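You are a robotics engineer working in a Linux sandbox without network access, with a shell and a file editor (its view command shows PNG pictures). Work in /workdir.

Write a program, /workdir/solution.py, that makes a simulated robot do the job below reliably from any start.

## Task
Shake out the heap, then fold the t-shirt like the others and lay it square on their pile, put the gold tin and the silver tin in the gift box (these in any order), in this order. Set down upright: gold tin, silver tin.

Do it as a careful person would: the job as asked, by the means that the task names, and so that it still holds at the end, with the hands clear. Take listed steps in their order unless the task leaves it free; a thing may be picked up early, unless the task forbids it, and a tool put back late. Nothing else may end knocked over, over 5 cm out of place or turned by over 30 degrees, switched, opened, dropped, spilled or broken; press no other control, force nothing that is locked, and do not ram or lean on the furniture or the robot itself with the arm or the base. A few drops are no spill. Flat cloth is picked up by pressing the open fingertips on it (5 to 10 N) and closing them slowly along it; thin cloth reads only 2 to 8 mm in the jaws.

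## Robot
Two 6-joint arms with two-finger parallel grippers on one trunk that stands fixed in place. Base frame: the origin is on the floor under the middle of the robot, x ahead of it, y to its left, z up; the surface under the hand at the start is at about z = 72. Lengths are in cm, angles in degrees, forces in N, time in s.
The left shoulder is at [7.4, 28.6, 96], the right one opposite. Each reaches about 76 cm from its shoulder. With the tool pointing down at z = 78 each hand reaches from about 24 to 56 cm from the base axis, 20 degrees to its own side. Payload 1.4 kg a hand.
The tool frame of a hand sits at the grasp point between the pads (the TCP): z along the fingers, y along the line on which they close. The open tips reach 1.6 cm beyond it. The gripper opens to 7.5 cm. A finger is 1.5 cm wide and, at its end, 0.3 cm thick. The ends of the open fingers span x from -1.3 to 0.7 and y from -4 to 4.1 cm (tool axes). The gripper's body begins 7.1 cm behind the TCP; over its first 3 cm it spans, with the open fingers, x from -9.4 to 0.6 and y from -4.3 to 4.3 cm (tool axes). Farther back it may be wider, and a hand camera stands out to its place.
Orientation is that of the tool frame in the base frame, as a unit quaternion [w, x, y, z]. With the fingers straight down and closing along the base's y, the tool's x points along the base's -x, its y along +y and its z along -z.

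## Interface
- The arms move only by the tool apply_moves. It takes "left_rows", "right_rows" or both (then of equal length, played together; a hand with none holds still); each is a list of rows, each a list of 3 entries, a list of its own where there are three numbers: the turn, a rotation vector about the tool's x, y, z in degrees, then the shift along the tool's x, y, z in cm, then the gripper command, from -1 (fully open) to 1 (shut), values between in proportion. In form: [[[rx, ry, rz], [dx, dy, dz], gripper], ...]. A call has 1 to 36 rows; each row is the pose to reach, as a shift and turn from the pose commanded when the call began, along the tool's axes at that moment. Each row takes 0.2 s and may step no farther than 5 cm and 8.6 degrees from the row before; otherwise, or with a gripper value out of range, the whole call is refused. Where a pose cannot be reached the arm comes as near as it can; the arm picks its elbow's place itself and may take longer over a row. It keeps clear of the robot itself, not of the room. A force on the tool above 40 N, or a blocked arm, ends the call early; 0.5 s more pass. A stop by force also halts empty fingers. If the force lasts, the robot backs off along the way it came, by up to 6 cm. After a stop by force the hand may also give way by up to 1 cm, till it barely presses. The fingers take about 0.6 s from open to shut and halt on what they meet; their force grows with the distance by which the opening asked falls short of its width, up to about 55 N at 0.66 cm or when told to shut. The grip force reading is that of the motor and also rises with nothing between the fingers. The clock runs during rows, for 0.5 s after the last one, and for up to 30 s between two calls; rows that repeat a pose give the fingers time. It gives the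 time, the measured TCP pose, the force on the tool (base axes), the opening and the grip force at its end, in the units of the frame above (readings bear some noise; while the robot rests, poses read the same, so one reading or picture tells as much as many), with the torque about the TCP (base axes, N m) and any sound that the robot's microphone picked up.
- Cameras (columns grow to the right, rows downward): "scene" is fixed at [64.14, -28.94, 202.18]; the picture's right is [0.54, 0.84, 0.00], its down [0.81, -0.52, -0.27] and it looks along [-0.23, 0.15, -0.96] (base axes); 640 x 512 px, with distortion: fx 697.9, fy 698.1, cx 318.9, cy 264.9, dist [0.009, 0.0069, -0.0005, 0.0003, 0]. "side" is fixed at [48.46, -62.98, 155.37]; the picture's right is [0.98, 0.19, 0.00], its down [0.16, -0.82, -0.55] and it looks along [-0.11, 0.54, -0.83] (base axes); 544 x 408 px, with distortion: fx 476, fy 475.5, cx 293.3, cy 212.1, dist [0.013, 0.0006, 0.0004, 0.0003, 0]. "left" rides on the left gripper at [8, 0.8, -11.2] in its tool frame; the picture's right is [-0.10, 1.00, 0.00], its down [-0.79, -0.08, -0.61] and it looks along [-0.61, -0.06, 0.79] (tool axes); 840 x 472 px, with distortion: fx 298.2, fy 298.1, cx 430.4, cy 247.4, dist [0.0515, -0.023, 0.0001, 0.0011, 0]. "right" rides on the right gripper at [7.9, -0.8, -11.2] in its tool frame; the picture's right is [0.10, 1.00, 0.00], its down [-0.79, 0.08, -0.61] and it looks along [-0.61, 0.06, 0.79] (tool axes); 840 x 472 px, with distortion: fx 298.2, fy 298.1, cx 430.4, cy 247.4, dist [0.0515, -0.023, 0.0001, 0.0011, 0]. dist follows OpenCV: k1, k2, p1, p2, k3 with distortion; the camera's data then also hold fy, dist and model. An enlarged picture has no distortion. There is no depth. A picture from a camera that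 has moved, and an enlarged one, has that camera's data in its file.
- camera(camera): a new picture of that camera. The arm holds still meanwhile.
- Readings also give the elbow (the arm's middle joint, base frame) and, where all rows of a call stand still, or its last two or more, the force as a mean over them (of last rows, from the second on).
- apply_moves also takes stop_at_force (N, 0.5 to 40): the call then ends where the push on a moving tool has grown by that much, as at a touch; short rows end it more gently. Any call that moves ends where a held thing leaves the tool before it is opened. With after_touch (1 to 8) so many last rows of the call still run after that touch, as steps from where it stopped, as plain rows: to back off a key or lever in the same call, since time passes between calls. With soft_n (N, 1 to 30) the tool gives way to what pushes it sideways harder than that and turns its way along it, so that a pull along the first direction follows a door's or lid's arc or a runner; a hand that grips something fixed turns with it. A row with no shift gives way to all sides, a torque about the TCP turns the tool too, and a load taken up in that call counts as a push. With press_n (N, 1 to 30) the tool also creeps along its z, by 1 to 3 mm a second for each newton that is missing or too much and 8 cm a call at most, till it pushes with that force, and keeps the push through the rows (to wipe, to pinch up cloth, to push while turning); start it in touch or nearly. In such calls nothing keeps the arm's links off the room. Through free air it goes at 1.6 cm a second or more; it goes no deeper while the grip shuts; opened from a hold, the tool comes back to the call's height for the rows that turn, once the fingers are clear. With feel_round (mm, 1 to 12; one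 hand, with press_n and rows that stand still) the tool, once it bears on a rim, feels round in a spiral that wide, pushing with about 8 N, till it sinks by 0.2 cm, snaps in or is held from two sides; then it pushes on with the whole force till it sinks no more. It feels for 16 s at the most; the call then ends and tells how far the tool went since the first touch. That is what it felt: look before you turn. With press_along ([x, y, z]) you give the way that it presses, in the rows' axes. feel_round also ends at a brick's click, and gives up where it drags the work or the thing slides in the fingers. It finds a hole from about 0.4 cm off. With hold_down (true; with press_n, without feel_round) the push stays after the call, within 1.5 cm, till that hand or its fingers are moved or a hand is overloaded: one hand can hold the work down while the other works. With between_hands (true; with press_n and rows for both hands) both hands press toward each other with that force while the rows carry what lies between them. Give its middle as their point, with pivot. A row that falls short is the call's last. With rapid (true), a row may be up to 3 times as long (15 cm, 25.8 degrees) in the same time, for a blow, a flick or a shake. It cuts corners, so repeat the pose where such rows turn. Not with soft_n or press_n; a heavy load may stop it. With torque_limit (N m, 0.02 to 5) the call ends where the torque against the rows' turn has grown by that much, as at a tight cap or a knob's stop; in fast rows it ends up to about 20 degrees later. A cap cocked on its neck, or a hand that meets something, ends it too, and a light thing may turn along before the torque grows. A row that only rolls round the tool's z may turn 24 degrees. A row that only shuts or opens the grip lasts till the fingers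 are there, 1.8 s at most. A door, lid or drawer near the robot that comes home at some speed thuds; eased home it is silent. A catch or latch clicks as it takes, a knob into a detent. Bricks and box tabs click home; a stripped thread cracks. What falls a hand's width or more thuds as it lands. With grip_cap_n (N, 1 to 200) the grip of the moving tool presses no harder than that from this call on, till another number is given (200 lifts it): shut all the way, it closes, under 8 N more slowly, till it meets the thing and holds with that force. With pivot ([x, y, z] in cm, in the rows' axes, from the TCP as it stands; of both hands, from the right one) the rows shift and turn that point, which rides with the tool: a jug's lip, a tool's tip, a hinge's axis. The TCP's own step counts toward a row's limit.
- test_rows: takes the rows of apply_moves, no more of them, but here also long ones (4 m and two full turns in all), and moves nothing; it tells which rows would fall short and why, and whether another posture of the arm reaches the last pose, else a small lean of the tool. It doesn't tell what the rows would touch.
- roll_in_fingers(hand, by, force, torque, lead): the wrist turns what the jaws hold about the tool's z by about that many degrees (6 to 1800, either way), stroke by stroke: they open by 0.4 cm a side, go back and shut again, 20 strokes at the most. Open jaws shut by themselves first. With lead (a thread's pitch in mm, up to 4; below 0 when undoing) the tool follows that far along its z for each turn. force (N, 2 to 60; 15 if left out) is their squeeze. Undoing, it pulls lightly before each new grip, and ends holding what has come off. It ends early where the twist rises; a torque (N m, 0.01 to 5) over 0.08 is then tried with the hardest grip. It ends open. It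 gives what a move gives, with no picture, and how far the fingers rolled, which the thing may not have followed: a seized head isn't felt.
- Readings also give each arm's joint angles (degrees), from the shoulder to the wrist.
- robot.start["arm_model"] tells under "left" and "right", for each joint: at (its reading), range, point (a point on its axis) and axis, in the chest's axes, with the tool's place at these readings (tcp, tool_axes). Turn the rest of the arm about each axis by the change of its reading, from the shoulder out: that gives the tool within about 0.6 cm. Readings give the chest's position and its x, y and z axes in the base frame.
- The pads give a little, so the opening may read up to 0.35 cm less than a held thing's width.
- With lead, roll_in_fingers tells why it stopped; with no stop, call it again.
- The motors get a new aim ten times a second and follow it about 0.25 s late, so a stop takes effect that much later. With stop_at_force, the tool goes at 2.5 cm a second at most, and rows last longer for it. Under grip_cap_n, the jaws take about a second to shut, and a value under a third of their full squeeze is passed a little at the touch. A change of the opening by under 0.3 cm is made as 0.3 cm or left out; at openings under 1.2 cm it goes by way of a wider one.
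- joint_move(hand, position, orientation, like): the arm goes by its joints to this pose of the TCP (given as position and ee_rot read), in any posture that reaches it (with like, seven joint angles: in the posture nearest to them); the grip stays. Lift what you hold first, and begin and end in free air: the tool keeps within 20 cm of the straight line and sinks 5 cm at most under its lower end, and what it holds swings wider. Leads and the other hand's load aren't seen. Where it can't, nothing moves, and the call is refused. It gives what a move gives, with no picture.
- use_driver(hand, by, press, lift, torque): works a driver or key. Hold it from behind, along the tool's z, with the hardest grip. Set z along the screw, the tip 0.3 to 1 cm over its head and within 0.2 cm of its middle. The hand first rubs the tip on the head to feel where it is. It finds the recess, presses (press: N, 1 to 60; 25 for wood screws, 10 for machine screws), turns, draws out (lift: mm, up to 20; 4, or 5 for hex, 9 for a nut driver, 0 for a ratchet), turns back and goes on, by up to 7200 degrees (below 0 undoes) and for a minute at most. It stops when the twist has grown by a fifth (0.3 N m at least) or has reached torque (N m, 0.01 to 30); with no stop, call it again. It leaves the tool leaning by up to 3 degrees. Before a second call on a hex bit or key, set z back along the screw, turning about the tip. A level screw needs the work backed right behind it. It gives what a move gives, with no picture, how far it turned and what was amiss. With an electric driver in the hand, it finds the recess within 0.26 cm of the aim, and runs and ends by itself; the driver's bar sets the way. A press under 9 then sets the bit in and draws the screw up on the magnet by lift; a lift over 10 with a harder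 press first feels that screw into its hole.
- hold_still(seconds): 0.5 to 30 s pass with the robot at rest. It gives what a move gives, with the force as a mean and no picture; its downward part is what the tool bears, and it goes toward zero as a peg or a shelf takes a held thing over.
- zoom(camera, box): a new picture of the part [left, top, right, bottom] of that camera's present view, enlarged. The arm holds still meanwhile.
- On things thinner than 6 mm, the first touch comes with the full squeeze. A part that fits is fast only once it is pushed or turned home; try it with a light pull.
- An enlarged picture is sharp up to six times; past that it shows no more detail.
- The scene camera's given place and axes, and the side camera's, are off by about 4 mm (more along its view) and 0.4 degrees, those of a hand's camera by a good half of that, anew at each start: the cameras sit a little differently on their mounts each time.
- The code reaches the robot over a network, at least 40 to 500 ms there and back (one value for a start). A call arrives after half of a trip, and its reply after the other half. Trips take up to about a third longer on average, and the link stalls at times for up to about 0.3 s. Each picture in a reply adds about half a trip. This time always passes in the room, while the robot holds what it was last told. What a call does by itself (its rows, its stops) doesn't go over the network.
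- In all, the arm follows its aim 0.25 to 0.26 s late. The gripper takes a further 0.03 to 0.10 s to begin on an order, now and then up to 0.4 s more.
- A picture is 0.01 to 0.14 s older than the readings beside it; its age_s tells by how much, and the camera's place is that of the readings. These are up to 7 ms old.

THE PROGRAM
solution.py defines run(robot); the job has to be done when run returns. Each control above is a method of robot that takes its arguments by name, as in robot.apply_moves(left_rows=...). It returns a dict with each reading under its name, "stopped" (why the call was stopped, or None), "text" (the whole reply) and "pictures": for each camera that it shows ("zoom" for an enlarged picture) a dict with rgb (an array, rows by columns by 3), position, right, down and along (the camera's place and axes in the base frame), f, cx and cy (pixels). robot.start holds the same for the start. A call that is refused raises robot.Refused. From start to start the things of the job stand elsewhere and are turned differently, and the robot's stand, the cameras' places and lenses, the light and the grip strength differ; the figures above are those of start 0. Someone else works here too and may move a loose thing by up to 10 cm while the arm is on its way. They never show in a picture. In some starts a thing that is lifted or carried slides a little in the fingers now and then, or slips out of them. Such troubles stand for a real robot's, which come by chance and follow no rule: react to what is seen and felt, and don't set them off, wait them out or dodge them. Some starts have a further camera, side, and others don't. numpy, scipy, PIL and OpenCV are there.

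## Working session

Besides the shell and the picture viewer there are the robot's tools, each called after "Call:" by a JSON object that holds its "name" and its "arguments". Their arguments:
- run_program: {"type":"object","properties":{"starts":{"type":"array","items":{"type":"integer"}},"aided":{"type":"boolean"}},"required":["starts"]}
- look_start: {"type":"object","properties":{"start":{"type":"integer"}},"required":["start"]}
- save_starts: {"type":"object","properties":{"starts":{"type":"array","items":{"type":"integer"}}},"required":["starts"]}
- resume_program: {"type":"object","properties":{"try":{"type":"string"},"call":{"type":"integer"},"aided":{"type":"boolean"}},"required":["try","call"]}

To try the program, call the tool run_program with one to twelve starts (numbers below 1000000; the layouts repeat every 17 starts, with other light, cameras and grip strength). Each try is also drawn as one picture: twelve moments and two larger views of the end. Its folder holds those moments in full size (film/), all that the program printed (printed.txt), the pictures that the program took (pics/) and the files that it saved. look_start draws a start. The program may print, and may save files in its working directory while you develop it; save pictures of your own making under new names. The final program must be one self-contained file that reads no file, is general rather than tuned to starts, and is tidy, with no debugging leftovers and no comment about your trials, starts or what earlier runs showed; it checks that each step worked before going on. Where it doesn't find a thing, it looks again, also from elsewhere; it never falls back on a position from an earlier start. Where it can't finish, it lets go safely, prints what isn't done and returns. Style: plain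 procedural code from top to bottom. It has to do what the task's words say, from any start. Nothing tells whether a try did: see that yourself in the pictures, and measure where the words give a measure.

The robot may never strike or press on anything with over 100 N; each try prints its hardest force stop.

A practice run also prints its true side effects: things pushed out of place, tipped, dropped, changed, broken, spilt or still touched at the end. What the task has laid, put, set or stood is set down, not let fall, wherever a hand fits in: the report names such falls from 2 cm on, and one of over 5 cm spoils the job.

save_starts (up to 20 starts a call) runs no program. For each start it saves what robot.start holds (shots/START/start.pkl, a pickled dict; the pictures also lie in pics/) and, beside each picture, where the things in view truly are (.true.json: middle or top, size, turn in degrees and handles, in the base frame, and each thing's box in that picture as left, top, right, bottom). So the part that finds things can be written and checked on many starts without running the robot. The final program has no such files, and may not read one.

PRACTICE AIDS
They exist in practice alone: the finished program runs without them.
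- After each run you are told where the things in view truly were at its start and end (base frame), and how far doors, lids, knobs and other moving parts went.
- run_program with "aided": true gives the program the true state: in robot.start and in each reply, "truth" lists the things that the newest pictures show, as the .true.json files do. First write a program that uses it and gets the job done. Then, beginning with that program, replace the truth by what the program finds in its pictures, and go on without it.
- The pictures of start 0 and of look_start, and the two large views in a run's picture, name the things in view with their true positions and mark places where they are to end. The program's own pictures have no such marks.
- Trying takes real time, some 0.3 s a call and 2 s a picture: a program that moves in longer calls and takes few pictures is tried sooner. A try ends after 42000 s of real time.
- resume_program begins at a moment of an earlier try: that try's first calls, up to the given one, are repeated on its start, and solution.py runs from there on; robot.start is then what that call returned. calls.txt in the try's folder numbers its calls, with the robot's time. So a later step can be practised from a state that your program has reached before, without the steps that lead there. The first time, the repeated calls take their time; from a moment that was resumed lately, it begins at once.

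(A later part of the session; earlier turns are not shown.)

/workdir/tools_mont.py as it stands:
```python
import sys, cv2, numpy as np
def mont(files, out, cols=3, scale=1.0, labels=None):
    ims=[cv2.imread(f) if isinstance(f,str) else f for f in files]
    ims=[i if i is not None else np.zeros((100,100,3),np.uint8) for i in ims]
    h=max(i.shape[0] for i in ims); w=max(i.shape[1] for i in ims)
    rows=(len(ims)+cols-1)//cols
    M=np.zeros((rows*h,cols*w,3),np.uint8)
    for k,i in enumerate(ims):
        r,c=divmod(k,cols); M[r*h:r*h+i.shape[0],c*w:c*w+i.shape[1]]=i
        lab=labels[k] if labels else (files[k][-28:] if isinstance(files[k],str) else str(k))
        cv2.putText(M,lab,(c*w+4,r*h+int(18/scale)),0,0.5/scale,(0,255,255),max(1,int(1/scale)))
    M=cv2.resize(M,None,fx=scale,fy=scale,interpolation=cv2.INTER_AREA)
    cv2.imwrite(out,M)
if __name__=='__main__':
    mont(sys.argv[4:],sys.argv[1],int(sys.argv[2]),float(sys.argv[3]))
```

View /workdir/tmp/m1.png

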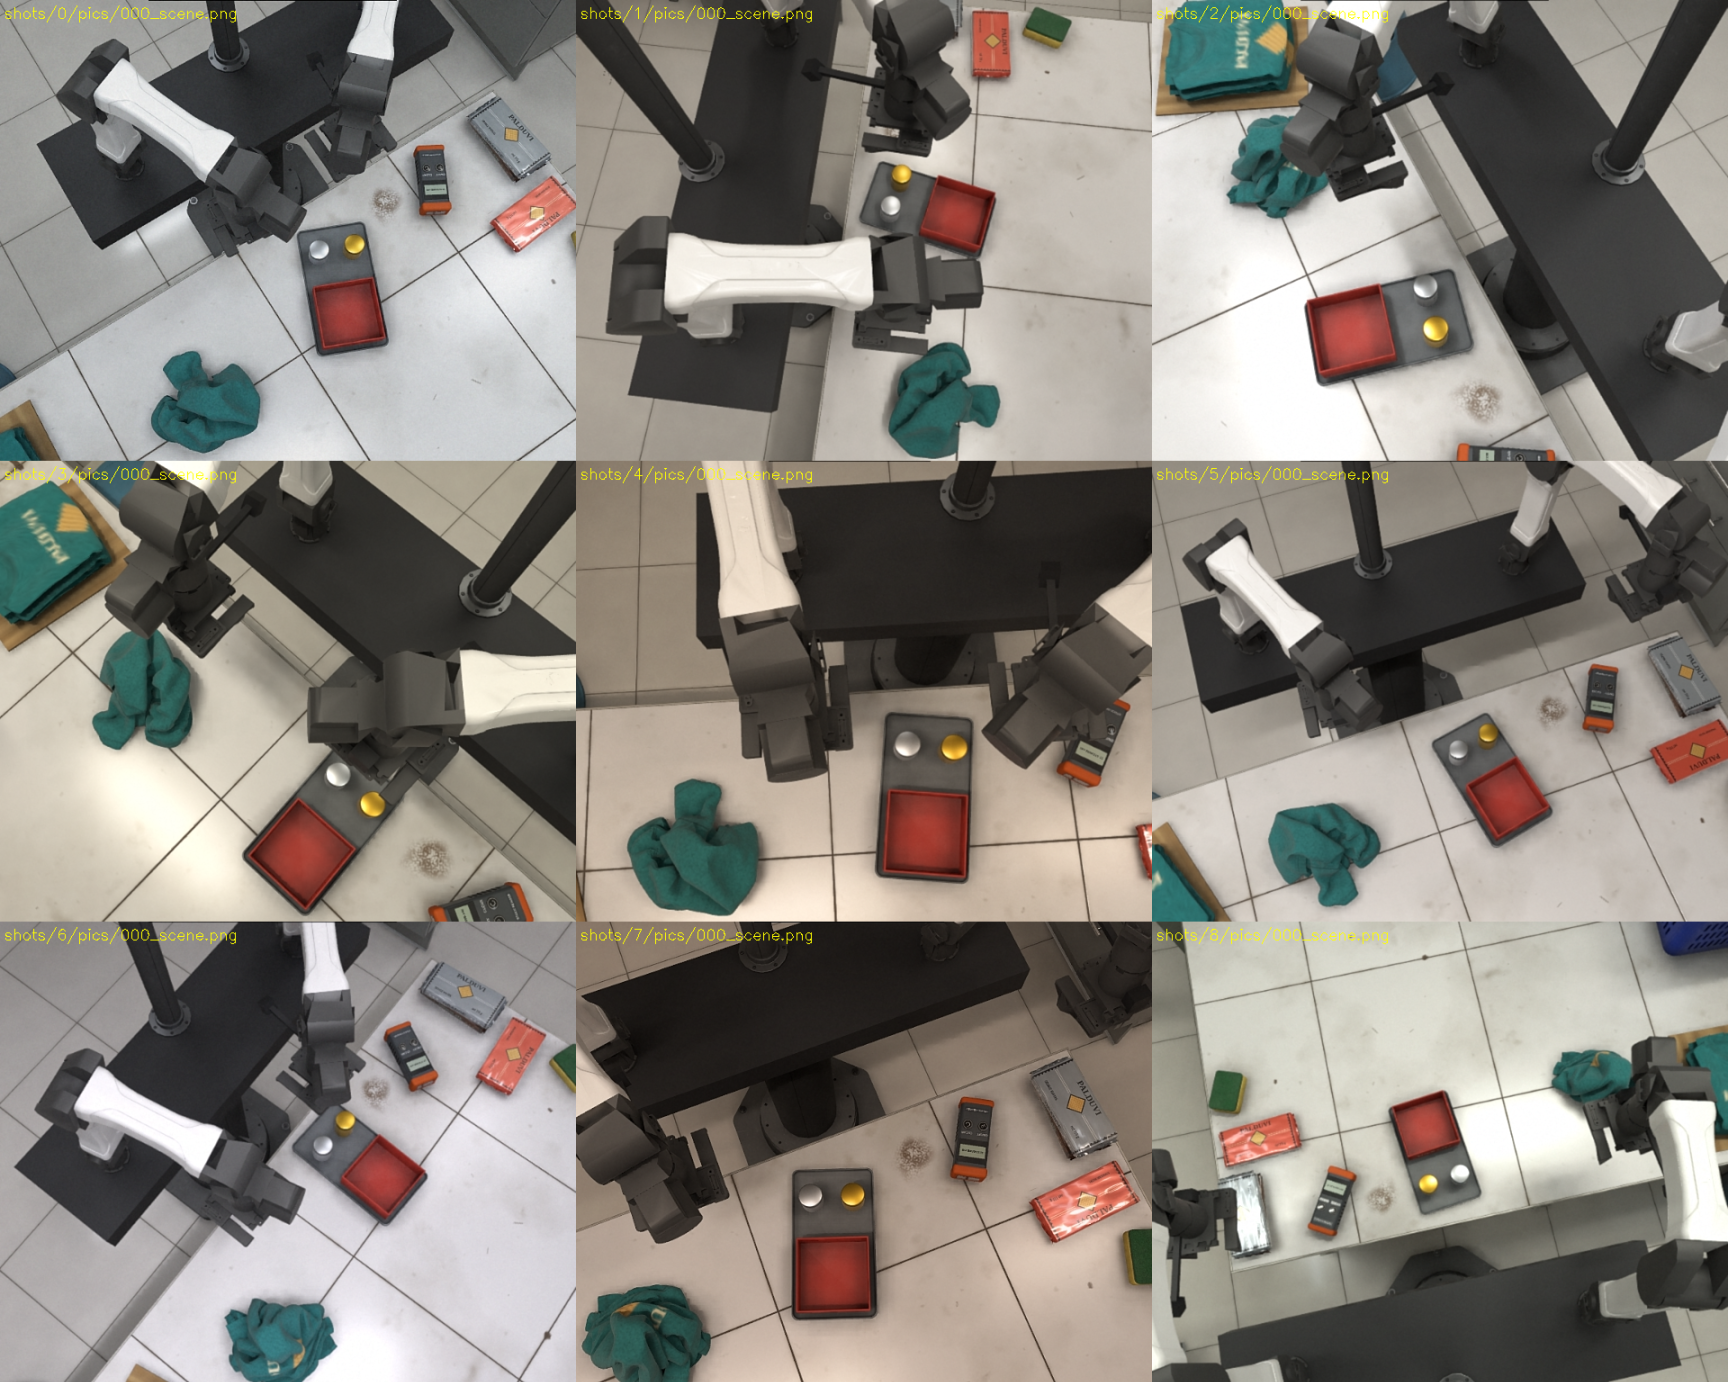

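View /workdir/tmp/m2.png

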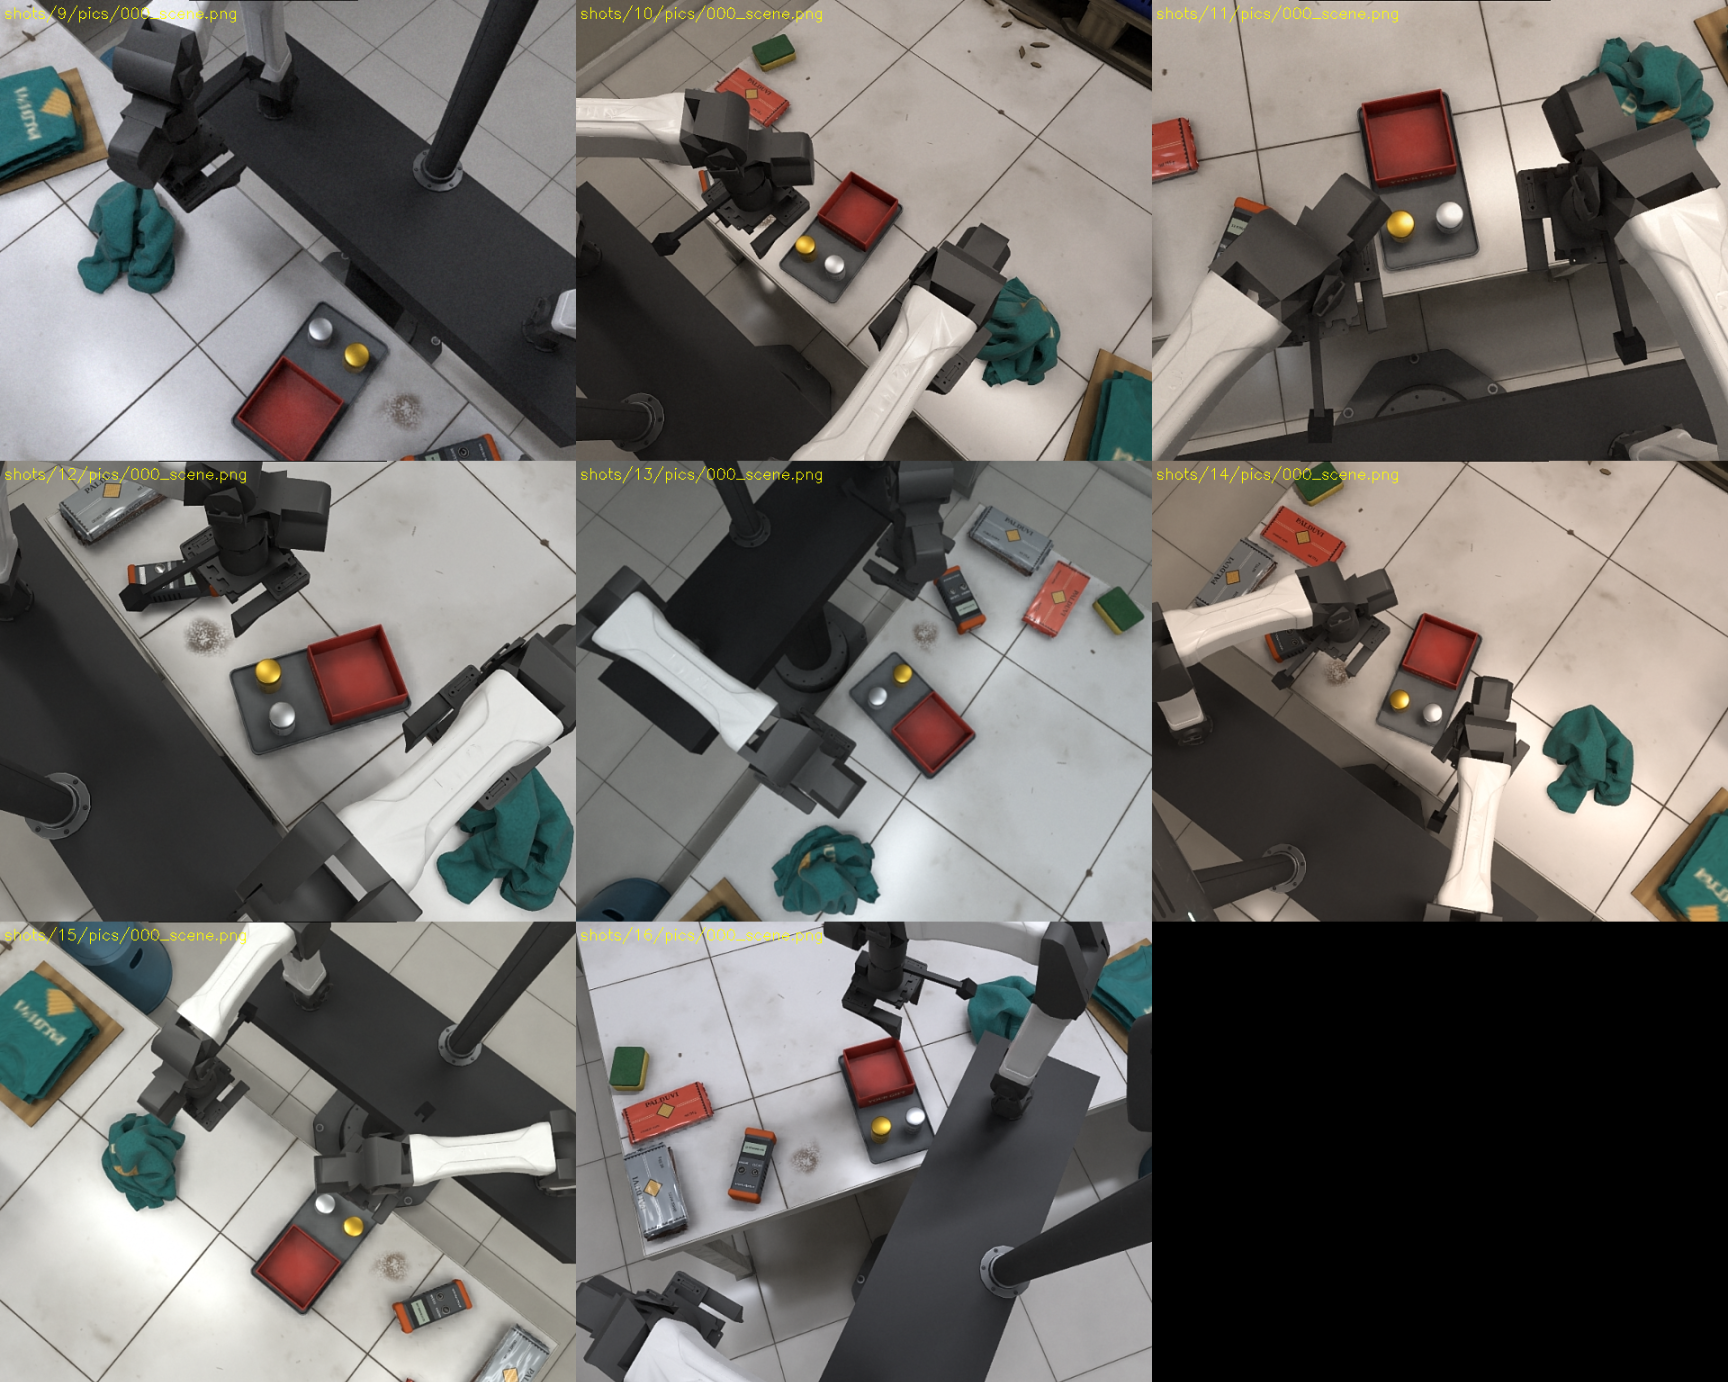

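```bash
cd /workdir; cat > tl.py <<'E'
import numpy as np, cv2, json, pickle
def loadpic(path):
    p=json.load(open(path.replace('.png','.json')))
    for k in ('position','right','down','along'): p[k]=np.array(p[k],float)
    p['rgb']=cv2.imread(path)[:,:,::-1].copy()
    return p
def project(p,P):
    d=np.asarray(P,float)-p['position']
    z=d@p['along']; z=np.where(z<1e-3,np.nan,z)
    x=d@p['right']/z; y=d@p['down']/z
    if p.get('dist') is not None:
        k1,k2,p1,p2,k3=p['dist']
        r2=x*x+y*y
        s=1+k1*r2+k2*r2*r2+k3*r2**3
        x,y=x*s+2*p1*x*y+p2*(r2+2*x*x),y*s+p1*(r2+2*y*y)+2*p2*x*y
        x=np.where(r2>3.2,np.nan,x)
    return np.stack([p['cx']+p['f']*x,p['cy']+p.get('fy',p['f'])*y],-1)
def bird(p,x0=-10,x1=100,y0=-115,y1=65,s=4,z=72):
    xs=np.arange(x1,x0,-1/s); ys=np.arange(y1,y0,-1/s)
    X,Y=np.meshgrid(xs,ys,indexing='ij')
    uv=np.nan_to_num(project(p,np.stack([X,Y,np.full_like(X,z)],-1)),nan=-1e4).astype(np.float32)
    return cv2.remap(p['rgb'],uv[...,0],uv[...,1],cv2.INTER_LINEAR)
def grid(im,x1=100,y1=65,s=4,step=10):
    im=np.ascontiguousarray(im)
    h,w=im.shape[:2]
    for x in range(-100,200,step):
        r=int((x1-x)*s)
        if 0<=r<h:
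            cv2.line(im,(0,r),(6,r),(255,255,0),1); cv2.putText(im,str(x),(7,r+4),0,0.35,(255,255,0),1)
            for y in range(-200,200,step):
                c=int((y1-y)*s)
                if 0<=c<w: im[r,c]=(255,0,0); cv2.circle(im,(c,r),1,(255,0,0),-1)
    for y in range(-200,200,step):
        c=int((y1-y)*s)
        if 0<=c<w: cv2.putText(im,str(y),(c-10,h-4),0,0.35,(255,255,0),1)
    return im
E
python3 - <<'E'
from tl import *
from tools_mont import mont
ims=[]
for s in [3,15,9,16]:
    st=pickle.load(open(f'shots/{s}/start.pkl','rb'))
    for c in ['scene','side']:
        ims.append(grid(bird(st['pictures'][c],x0=-40 if s==16 else -10,x1=70 if s==16 else 100),x1=70 if s==16 else 100)[:,:,::-1])
mont(ims,'tmp/m1.png',2,1.0)
E
python3 tools_mont.py tmp/m2.png 4 0.8 shots/{1,2,3,4,5,6,7,8,9,10,11,12,13,14,15,16}/pics/000_side.png
```

```text
(no output)
```

View /workdir/tmp/m1.png

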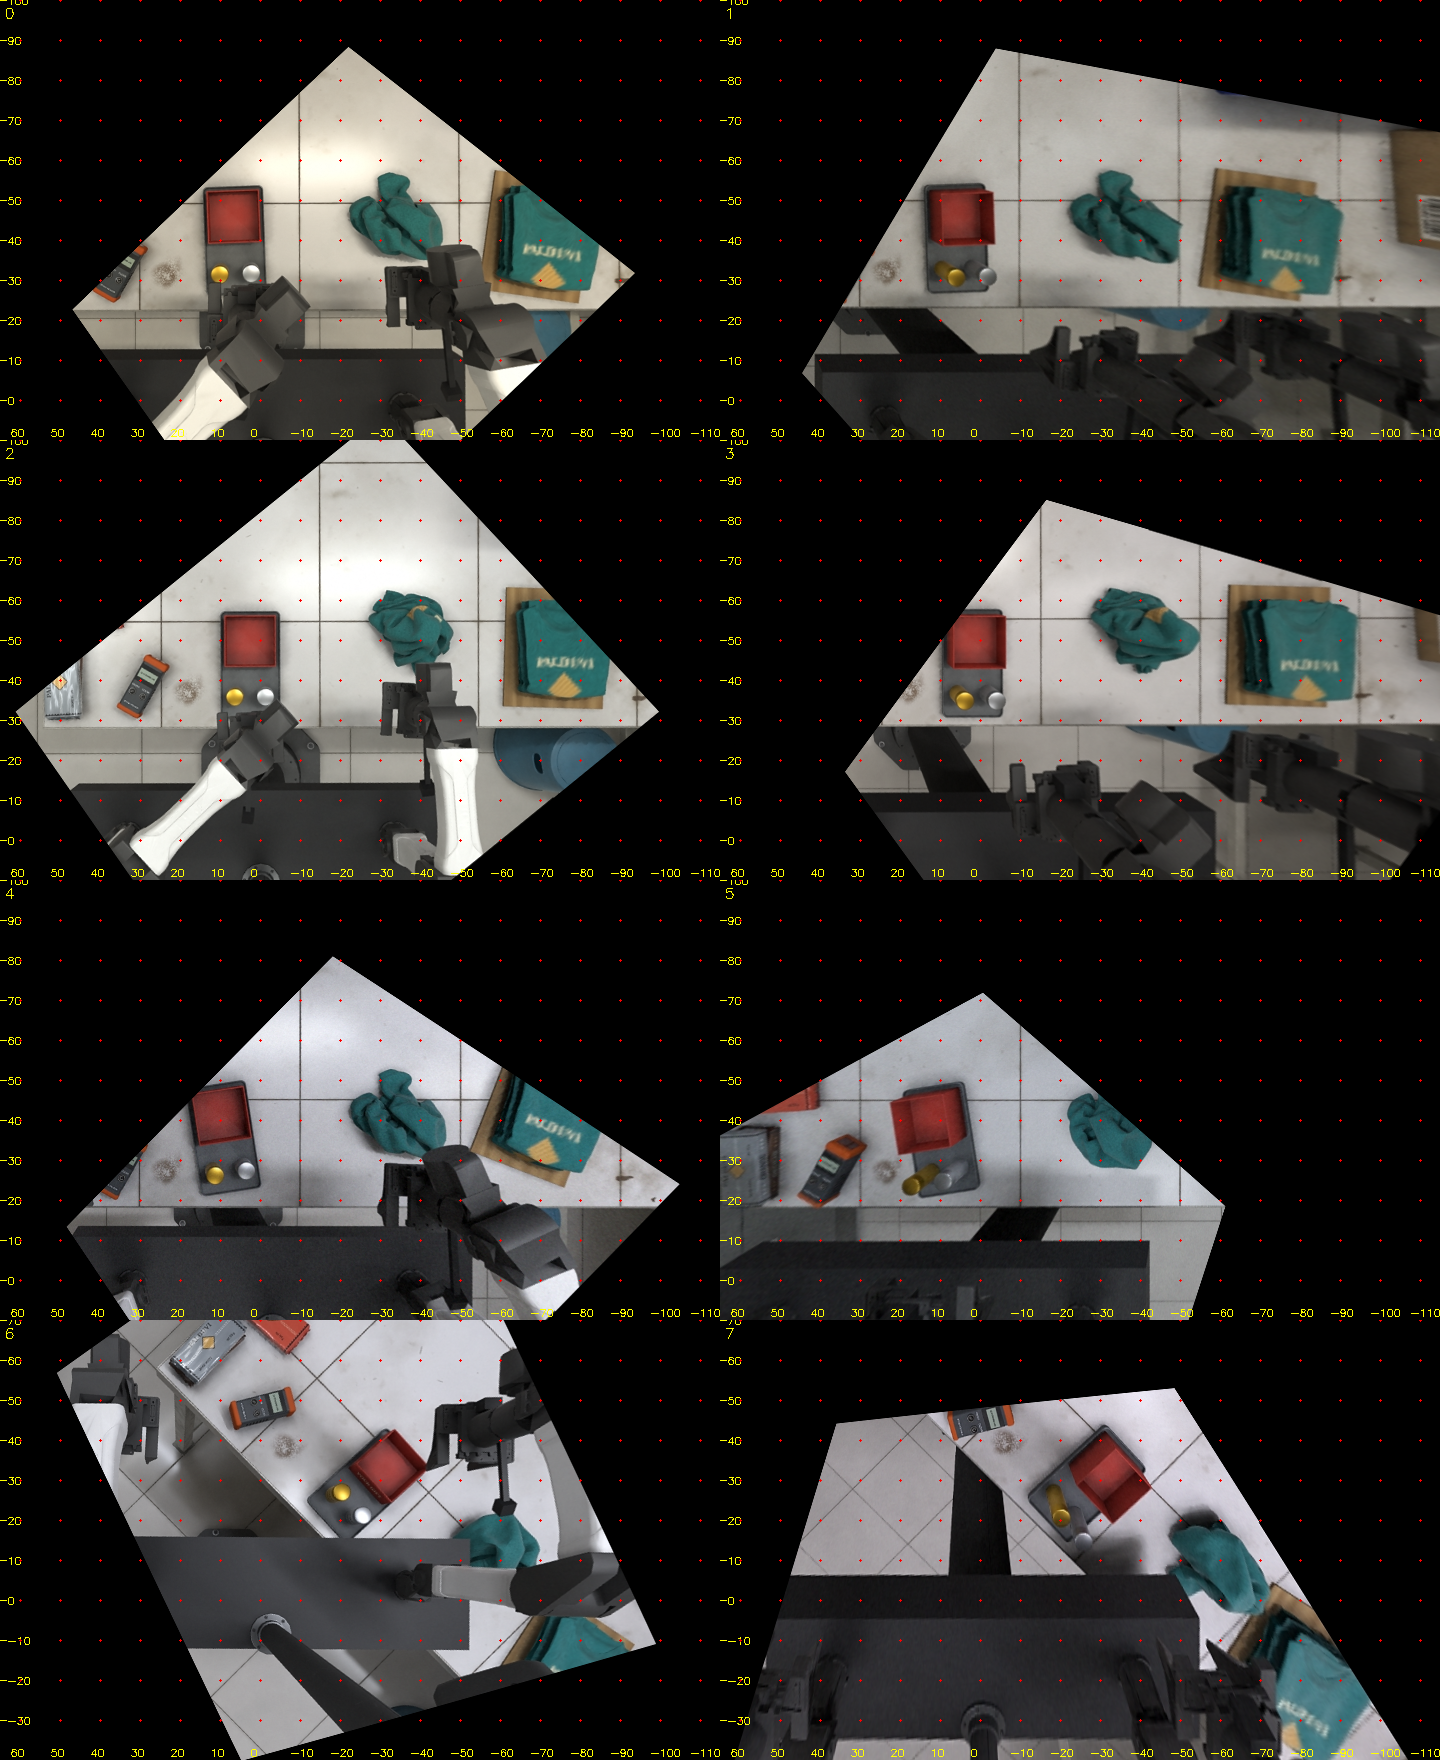

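View /workdir/tmp/m2.png

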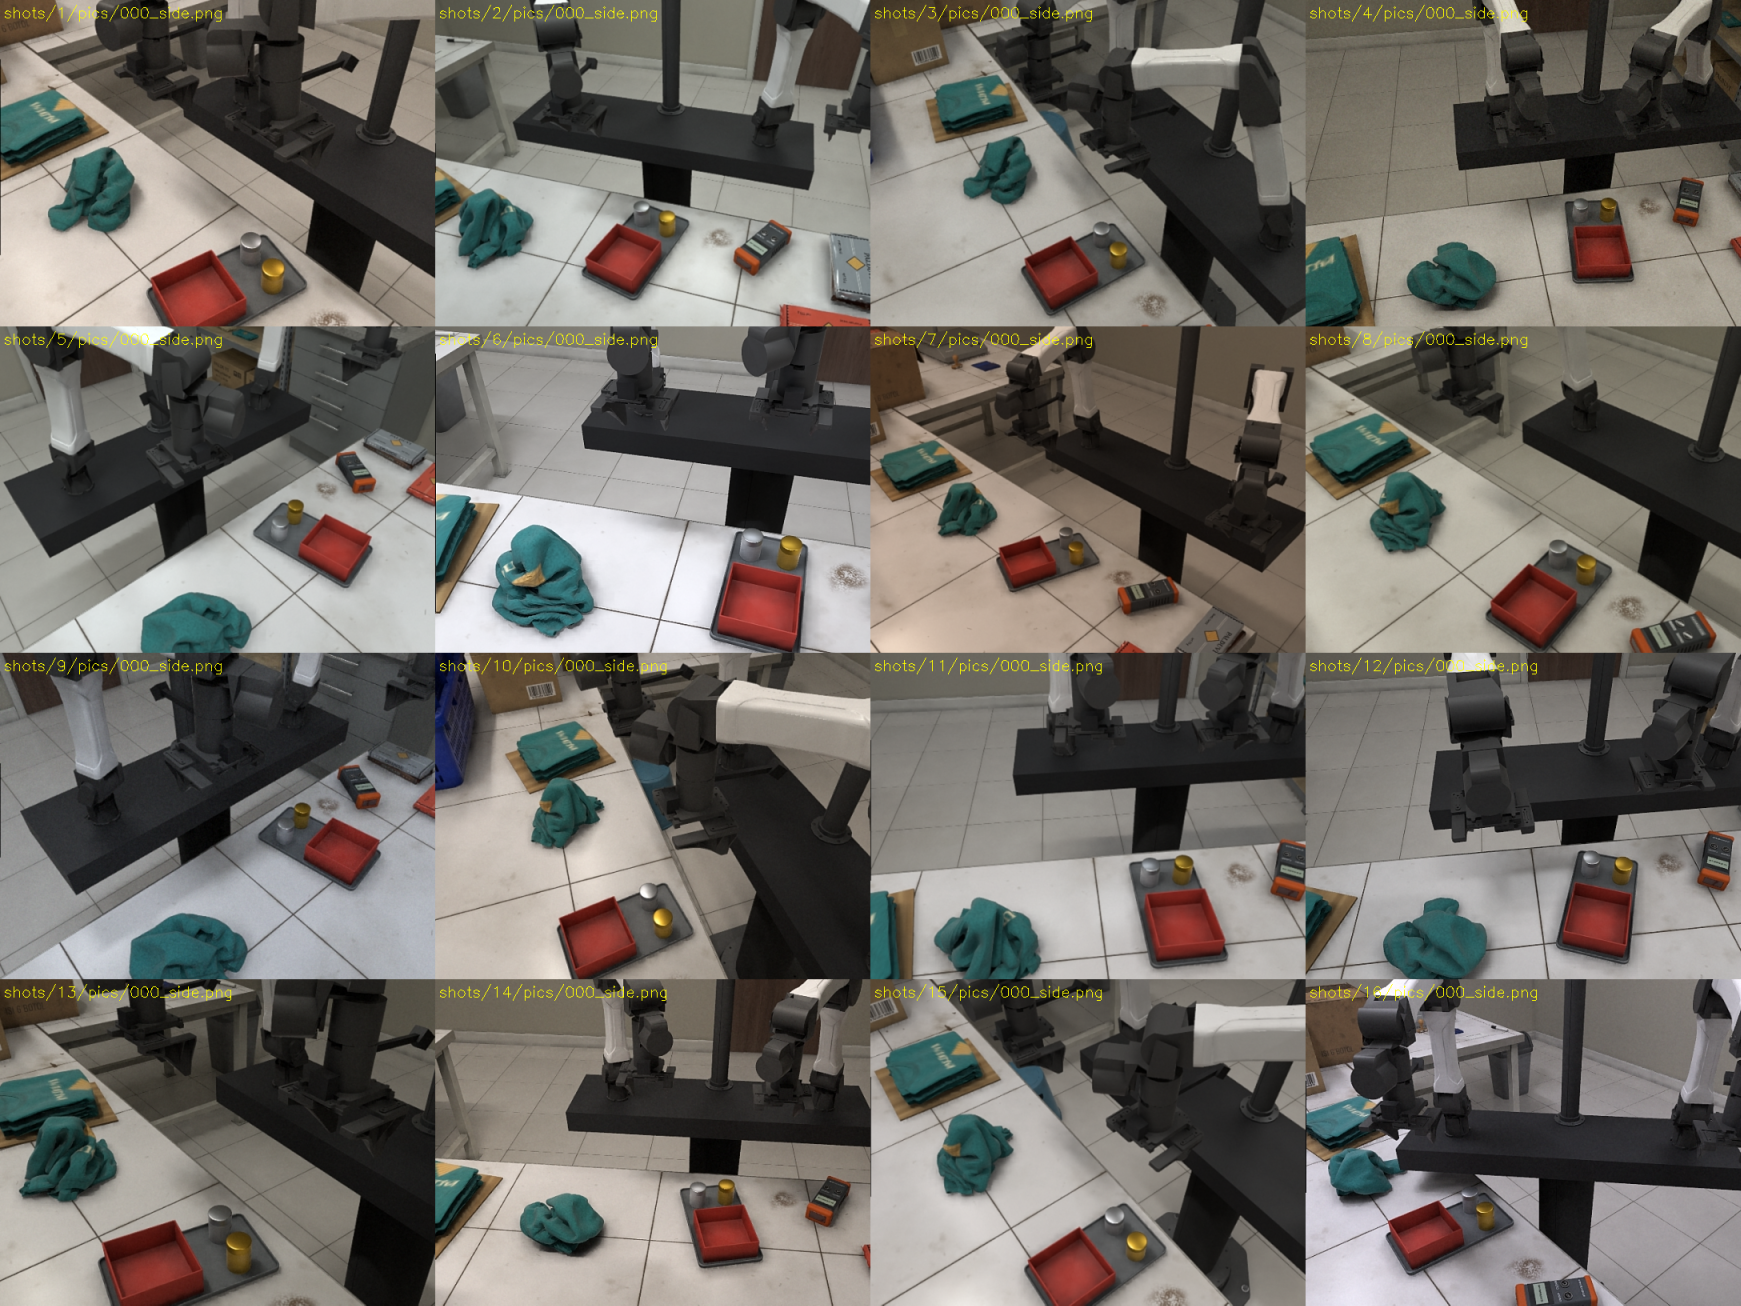

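```bash
cd /workdir
python3 - <<'E'
import pickle, numpy as np
from scipy.spatial.transform import Rotation as R
np.set_printoptions(precision=3,suppress=True)
for s in [0,5]:
  st=pickle.load(open(f'shots/{s}/start.pkl','rb'))
  for h in ['left','right']:
    m=st['arm_model'][h]
    P=np.array(m['point']);A=np.array(m['axis']);at=np.array(m['at'])
    # bring to reference q = [0,0,0,90,0,90,0]
    q=np.array([0,0,0,90,0,90,0.])
    T=np.eye(4); pts=[];axs=[]
    for i in range(7):
        pts.append(T[:3,:3]@P[i]+T[:3,3]); axs.append(T[:3,:3]@A[i])
        if i==2: continue
        Rm=R.from_rotvec(np.radians(q[i]-at[i])*A[i]/np.linalg.norm(A[i])).as_matrix()
        M=np.eye(4);M[:3,:3]=Rm;M[:3,3]=P[i]-Rm@P[i]
        T=T@M
    print(h);print(np.hstack([pts,axs]));print(T[:3,:3]@m['tcp']+T[:3,3]);print(T[:3,:3]@np.array(m['tool_axes']).T)
E
```

```text
left
[[ 6.    30.    -4.09   0.     0.    -1.   ]
 [ 8.001 29.992  0.     0.     1.     0.   ]
 [ 8.001 29.992  0.     0.     0.     0.   ]
 [ 8.004 29.998 26.403  0.     1.    -0.   ]
 [32.503 29.998 32.406  0.     1.    -0.   ]
 [39.909 30.004 36.349  0.    -0.     1.   ]
 [43.434 29.997 32.4   -1.     0.     0.   ]]
[56.536 30.001 27.997]
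[[-0.  0.  1.]
 [-0.  1. -0.]
 [-1. -0. -0.]]
right
[[  6.    -30.     -4.09    0.      0.      1.   ]
 [  7.999 -30.001   0.     -0.      1.      0.   ]
 [  7.999 -30.001   0.      0.      0.      0.   ]
 [  8.005 -30.001  26.403  -0.      1.     -0.   ]
 [ 32.502 -29.995  32.399  -0.      1.      0.   ]
 [ 39.904 -29.997  36.352  -0.     -0.     -1.   ]
 [ 43.432 -29.995  32.401   1.      0.     -0.   ]]
[ 56.535 -30.002  27.998]
[[-0. -0.  1.]
 [ 0.  1.  0.]
 [-1.  0. -0.]]
left
[[ 6.    30.    -4.09   0.     0.    -1.   ]
 [ 7.999 29.998  0.    -0.     1.     0.   ]
 [ 7.999 29.998  0.     0.     0.     0.   ]
 [ 8.005 29.998 26.4   -0.     1.    -0.   ]
 [32.501 29.999 32.398 -0.     1.    -0.   ]
 [39.899 29.997 36.349 -0.    -0.     1.   ]
 [43.432 29.998 32.397 -1.     0.    -0.   ]]
[56.532 30.003 27.994]
[[ 0.  0.  1.]
 [ 0.  1. -0.]
 [-1.  0.  0.]]
right
[[  6.    -30.     -4.09    0.      0.      1.   ]
 [  7.999 -30.001   0.      0.      1.      0.   ]
 [  7.999 -30.001   0.      0.      0.      0.   ]
 [  8.003 -29.998  26.405   0.      1.      0.   ]
 [ 32.5   -30.     32.402   0.      1.      0.   ]
 [ 39.899 -30.004  36.354   0.     -0.     -1.   ]
 [ 43.431 -30.     32.397   1.     -0.      0.   ]]
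[ 56.533 -30.     27.999]
[[ 0.  0.  1.]
 [-0.  1. -0.]
 [-1. -0.  0.]]
```

```bash
cd /workdir; cat > kin.py <<'E'
import numpy as np
from scipy.spatial.transform import Rotation as Rot
LO=np.array([-148,-88,2,-88,2,-118.]);HI=np.array([173,118,175,88,178,118.])
def ik(hand,p,R):
    s=1 if hand=='left' else -1
    w=np.asarray(p,float)-4.4*R[:,0]-16.63*R[:,2]-np.array([6,30*s,96.])
    az=np.arctan2(w[1],w[0]); u=np.array([np.cos(az),np.sin(az),0]); n=np.array([-u[1],u[0],0])
    z=R[:,2]; lat=np.arcsin(np.clip(z@n,-1,1)); pit=np.arctan2(-z[2],z@u)
    if pit<-np.pi/2: pit+=2*np.pi
    r=np.hypot(w[0],w[1])-7.4*np.cos(pit)-2; h=w[2]+7.4*np.sin(pit)
    a,b=26.4,np.hypot(24.5,6); d=np.hypot(r,h)
    slack=a+b-d
    d=min(d,a+b-1e-6)
    q2=np.arctan2(r,h)-np.arccos(np.clip((a*a+d*d-b*b)/(2*a*d),-1,1))
    bend=np.pi-np.arccos(np.clip((a*a+b*b-d*d)/(2*a*b),-1,1))
    q4=bend+np.arctan2(6,24.5)
    q5=pit-(q2+q4-np.pi/2)
    x0=-np.sin(pit)*u-np.array([0,0,np.cos(pit)]); y0=np.cross(z,x0)
    q7=np.arctan2(R[:,0]@y0,R[:,0]@x0)
    q=np.degrees([-s*az,q2,q4,q5,np.pi/2+s*lat,-s*q7])
    return q,slack
def margin(hand,p,R):
    q,sl=ik(hand,p,R)
    return min(np.min(q-LO),np.min(HI-q),sl*5)
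def quat2R(q): return Rot.from_quat([q[1],q[2],q[3],q[0]]).as_matrix()
def down(yaw=0,tilt=0,tdir=0):
    R=Rot.from_euler('z',yaw,degrees=True).as_matrix()@np.diag([-1.,1,-1])
    t=np.radians(tdir)
    return Rot.from_rotvec(np.radians(tilt)*np.array([np.sin(t),-np.cos(t),0])).as_matrix()@R
E
python3 - <<'E'
from kin import *
import pickle
np.set_printoptions(precision=1,suppress=True,linewidth=200)
for s in [0,2,16]:
  st=pickle.load(open(f'shots/{s}/start.pkl','rb'))
  for h in ['left','right']:
    print(h,ik(h,st[h+'_position'],quat2R(st[h+'_ee_rot'])),st[h+'_joint angles'])
# min tilt needed at table height
for h in ['left','right']:
  print(h)
  s=1 if h=='left' else -1
  ys=np.arange(20,-90,-5)
  print('    ',' '.join('%3d'%y for y in ys))
  for x in np.arange(75,10,-5):
    row=[]
    for y in ys:
        az=np.degrees(np.arctan2(y-30*s,x-6)); best=' . '
        for t in range(0,55,5):
            if margin(h,[x,y,73.5],down(az,t,az))>3: best='%3d'%t;break
        row.append(best)
    print('%4d'%x,' '.join(row))
print('max z with tool down / tilt')
for t in [0,20,45,70,90]:
    print(t,[(r,max([z for z in range(70,180) if margin('right',[6+r,-30,z],down(0,t,0))>2] or [0])) for r in range(15,80,5)])
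E
```

```text
left (array([45.8, 20.2, 79.7, 79.6, 90.3, 45.3]), np.float64(8.299284267196768)) [45.8, 20.2, 0.0, 79.8, 79.5, 90.4, 45.4]
right (array([25.8,  6.7, 97. , 76.1, 89.5, 25.8]), np.float64(13.036337971129058)) [25.8, 6.7, 0.0, 97.0, 76.1, 89.6, 25.8]
left (array([-35.4,   4.6,  90.4,  84.1,  90.8, -35. ]), np.float64(11.113905788991666)) [-35.4, 4.7, 0.0, 90.3, 84.2, 90.8, -35.1]
right (array([32.9, 18.7, 82.1, 79.1, 90.5, 32.7]), np.float64(8.894418260556293)) [32.9, 18.7, 0.0, 82.1, 79.0, 90.5, 32.6]
left (array([  0.2,   3.7, 100.5,  76.1,  90.6,  -0.4]), np.float64(14.08305388002578)) [0.2, 3.7, 0.0, 100.5, 76.1, 90.6, -0.4]
right (array([ -2.3,   1.2, 102.9,  75.6,  89.5,  -3. ]), np.float64(14.826284441188243)) [-2.3, 1.2, 0.0, 102.8, 75.7, 89.5, -3.0]
left
      20  15  10   5   0  -5 -10 -15 -20 -25 -30 -35 -40 -45 -50 -55 -60 -65 -70 -75 -80 -85
  75  .   .   .   .   .   .   .   .   .   .   .   .   .   .   .   .   .   .   .   .   .   . 
  70  40  45  50  .   .   .   .   .   .   .   .   .   .   .   .   .   .   .   .   .   .   . 
  65  30  30  35  40  45  .   .   .   .   .   .   .   .   .   .   .   .   .   .   .   .   . 
  60  15  20  25  30  35  40  50  .   .   .   .   .   .   .   .   .   .   .   .   .   .   . 
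  55   5  10  15  20  25  30  40  45  .   .   .   .   .   .   .   .   .   .   .   .   .   . 
  50   0   0   0   5  15  20  30  35  45  .   .   .   .   .   .   .   .   .   .   .   .   . 
  45   0   0   0   0   5  10  20  30  40  50  .   .   .   .   .   .   .   .   .   .   .   . 
  40   0   0   0   0   0   5  10  20  30  40  .   .   .   .   .   .   .   .   .   .   .   . 
  35   0   0   0   0   0   0   5  15  25  35  45  .   .   .   .   .   .   .   .   .   .   . 
  30   0   0   0   0   0   0   0  10  20  30  40  .   .   .   .   .   .   .   .   .   .   . 
  25   0   0   0   0   0   0   0   5  15  25  35  50  .   .   .   .   .   .   .   .   .   . 
  20   0   0   0   0   0   0   0   0  10  20  35  45  .   .   .   .   .   .   .   .   .   . 
  15   0   0   0   0   0   0   0   0  10  20  30  45  .   .   .   .   .   .   .   .   .   . 
right
      20  15  10   5   0  -5 -10 -15 -20 -25 -30 -35 -40 -45 -50 -55 -60 -65 -70 -75 -80 -85
  75  .   .   .   .   .   .   .   .   .   .   .   .   .   .   .   .   .   .   .   .   .   . 
  70  .   .   .   .   .   .   50  45  40  40  40  40  40  45  50  .   .   .   .   .   .   . 
  65  .   .   .   .   45  40  35  30  30  30  25  30  30  30  35  40  45  .   .   .   .   . 
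  60  .   .   50  40  35  30  25  20  15  15  15  15  15  20  25  30  35  40  50  .   .   . 
  55  .   45  40  30  25  20  15  10   5   5   5   5   5  10  15  20  25  30  40  45  .   . 
  50  45  35  30  20  15   5   0   0   0   0   0   0   0   0   0   5  15  20  30  35  45  . 
  45  40  30  20  10   5   0   0   0   0   0   0   0   0   0   0   0   5  10  20  30  40  50
  40  30  20  10   5   0   0   0   0   0   0   0   0   0   0   0   0   0   5  10  20  30  40
  35  25  15   5   0   0   0   0   0   0   0   0   0   0   0   0   0   0   0   5  15  25  35
  30  20  10   0   0   0   0   0   0   0   0   0   0   0   0   0   0   0   0   0  10  20  30
  25  15   5   0   0   0   0   0   0   0   0   0   0   0   0   0   0   0   0   0   5  15  25
  20  10   0   0   0   0   0   0   0   0   0   0   0   0   0   0   0   0   0   0   0  10  20
  15  10   0   0   0   0   0   0   0   0   0   0   0   0   0   0   0   0   0   0   0  10  20
max z with tool down / tilt
0 [(15, 101), (20, 102), (25, 102), (30, 101), (35, 99), (40, 95), (45, 89), (50, 0), (55, 0), (60, 0), (65, 0), (70, 0), (75, 0)]
20 [(15, 107), (20, 109), (25, 110), (30, 110), (35, 109), (40, 107), (45, 104), (50, 98), (55, 87), (60, 0), (65, 0), (70, 0), (75, 0)]
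45 [(15, 117), (20, 120), (25, 122), (30, 122), (35, 122), (40, 121), (45, 118), (50, 114), (55, 108), (60, 101), (65, 90), (70, 0), (75, 0)]
70 [(15, 131), (20, 133), (25, 134), (30, 134), (35, 133), (40, 131), (45, 129), (50, 127), (55, 123), (60, 119), (65, 113), (70, 104), (75, 0)]
90 [(15, 0), (20, 142), (25, 142), (30, 142), (35, 142), (40, 140), (45, 139), (50, 136), (55, 133), (60, 129), (65, 124), (70, 117), (75, 106)]
```

```bash
cd /workdir; cat > xlib.py <<'E'
import time, json, os
CMD={}; GRIP={'left':-1.,'right':-1.}; LAST={}
def sync(r,hands=('left','right')):
    for h in hands: CMD[h]=(np.array(r[h+'_position'],float),quat2R(r[h+'_ee_rot']))
def show(tag,r):
    print(tag,'t=%.1f'%r['time'],'stop',r['stopped'],*['| %s %s F%s w%.2f g%.0f'%(h[0],r[h+'_position'],r[h+'_ft_force'],r[h+'_grip_width'],r[h+'_grip_force']) for h in('left','right')],list(r.get('pictures',{})),flush=True)
    for t in r.get('truth',[]) if isinstance(r.get('truth'),list) else []:
        if 'shirt' in t['name']: print('     ',{k:v for k,v in t.items() if k not in('box','name')})
def play(robot,paths,tag='',**kw):
    """paths: {hand:[(p,R,g),...]} one entry a row"""
    n=max(len(v) for v in paths.values())
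    for a in range(0,n,36):
        args={}
        for h,v in paths.items():
            v=(v+[v[-1]]*n)[:n][a:a+36]
            p0,R0=CMD[h]
            args[h+'_rows']=[[np.degrees(Rot.from_matrix(R0.T@R).as_rotvec()).tolist(),(R0.T@(np.asarray(p)-p0)).tolist(),float(g)] for p,R,g in v]
            CMD[h]=(np.array(v[-1][0],float),v[-1][1]); GRIP[h]=v[-1][2]
        r=robot.apply_moves(**args,**kw); LAST.update(r)
        show(tag,r)
        if r['stopped'] or kw.get('press_n'):
            print('   TEXT',r['text'][:600].replace('\n',' | '))
            sync(r,paths.keys()); break
    return r
def seg(a,b,step=4.,turn=8.,n=None):
    p0,R0=a[:2]; p1,R1,g=b; p0=np.asarray(p0,float); p1=np.asarray(p1,float)
    rv=Rot.from_matrix(R0.T@R1).as_rotvec()
    n=n or max(1,int(np.ceil(max(np.linalg.norm(p1-p0)/step,np.degrees(np.linalg.norm(rv))/turn))))
    return [(p0+(p1-p0)*k/n,R0@Rot.from_rotvec(rv*k/n).as_matrix(),g) for k in range(1,n+1)]
def path(h,pts,step=4.,turn=8.):
    out=[]; a=(*CMD[h],GRIP[h])
    for b in pts:
        b=list(b)+[None]*(3-len(b))
        b=[a[i] if b[i] is None else b[i] for i in range(3)]
        out+=seg(a,b,step,turn); a=b
    bad=[(i,np.round(p,0).tolist()) for i,(p,R,g) in enumerate(out) if margin(h,p,R)<0]
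    if bad: print('  !! unreachable',h,bad[:3],len(bad))
    return out
def go(robot,h,*pts,step=4.,turn=8.,tag='go',**kw):
    return play(robot,{h:path(h,pts,step,turn)},tag,**kw)
def cam(robot,c):
    r=robot.camera(camera=c); show('cam '+c,r); return r['pictures'][c]
def azim(h,p): return np.degrees(np.arctan2(p[1]-(30 if h=='left' else -30),p[0]-6))
def shirt(r):
    return [t for t in r['truth'] if 'shirt' in t['name']][0]
E
cat > e1.py <<'E'
def run(robot):
    r=robot.start; sync(r)
    print(os.getcwd(), type(r.get('truth')))
    s=shirt(r); print(s)
    t0=time.time()
    go(robot,'left',([30,25,100],down(0)))
    go(robot,'right',([28,-58,108],down(-45,15,-45)))
    cam(robot,'right'); cam(robot,'scene'); cam(robot,'side')
    go(robot,'right',([28,-33,100],down(0)))
    cam(robot,'right')
    c=np.array(s['centre'])
    go(robot,'right',([c[0],c[1],88],down(0)),([c[0],c[1],77],None))
    go(robot,'right',(None,None,1),(None,None,1),(None,None,1))
    go(robot,'right',([c[0],c[1],92],None),([52,-30,130],down(0,80,0)))
    for cn in ['scene','side','right','left']: cam(robot,cn)
    print('real',time.time()-t0)
E
cat kin.py xlib.py e1.py > solution.py
```

```text
(no output)
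```

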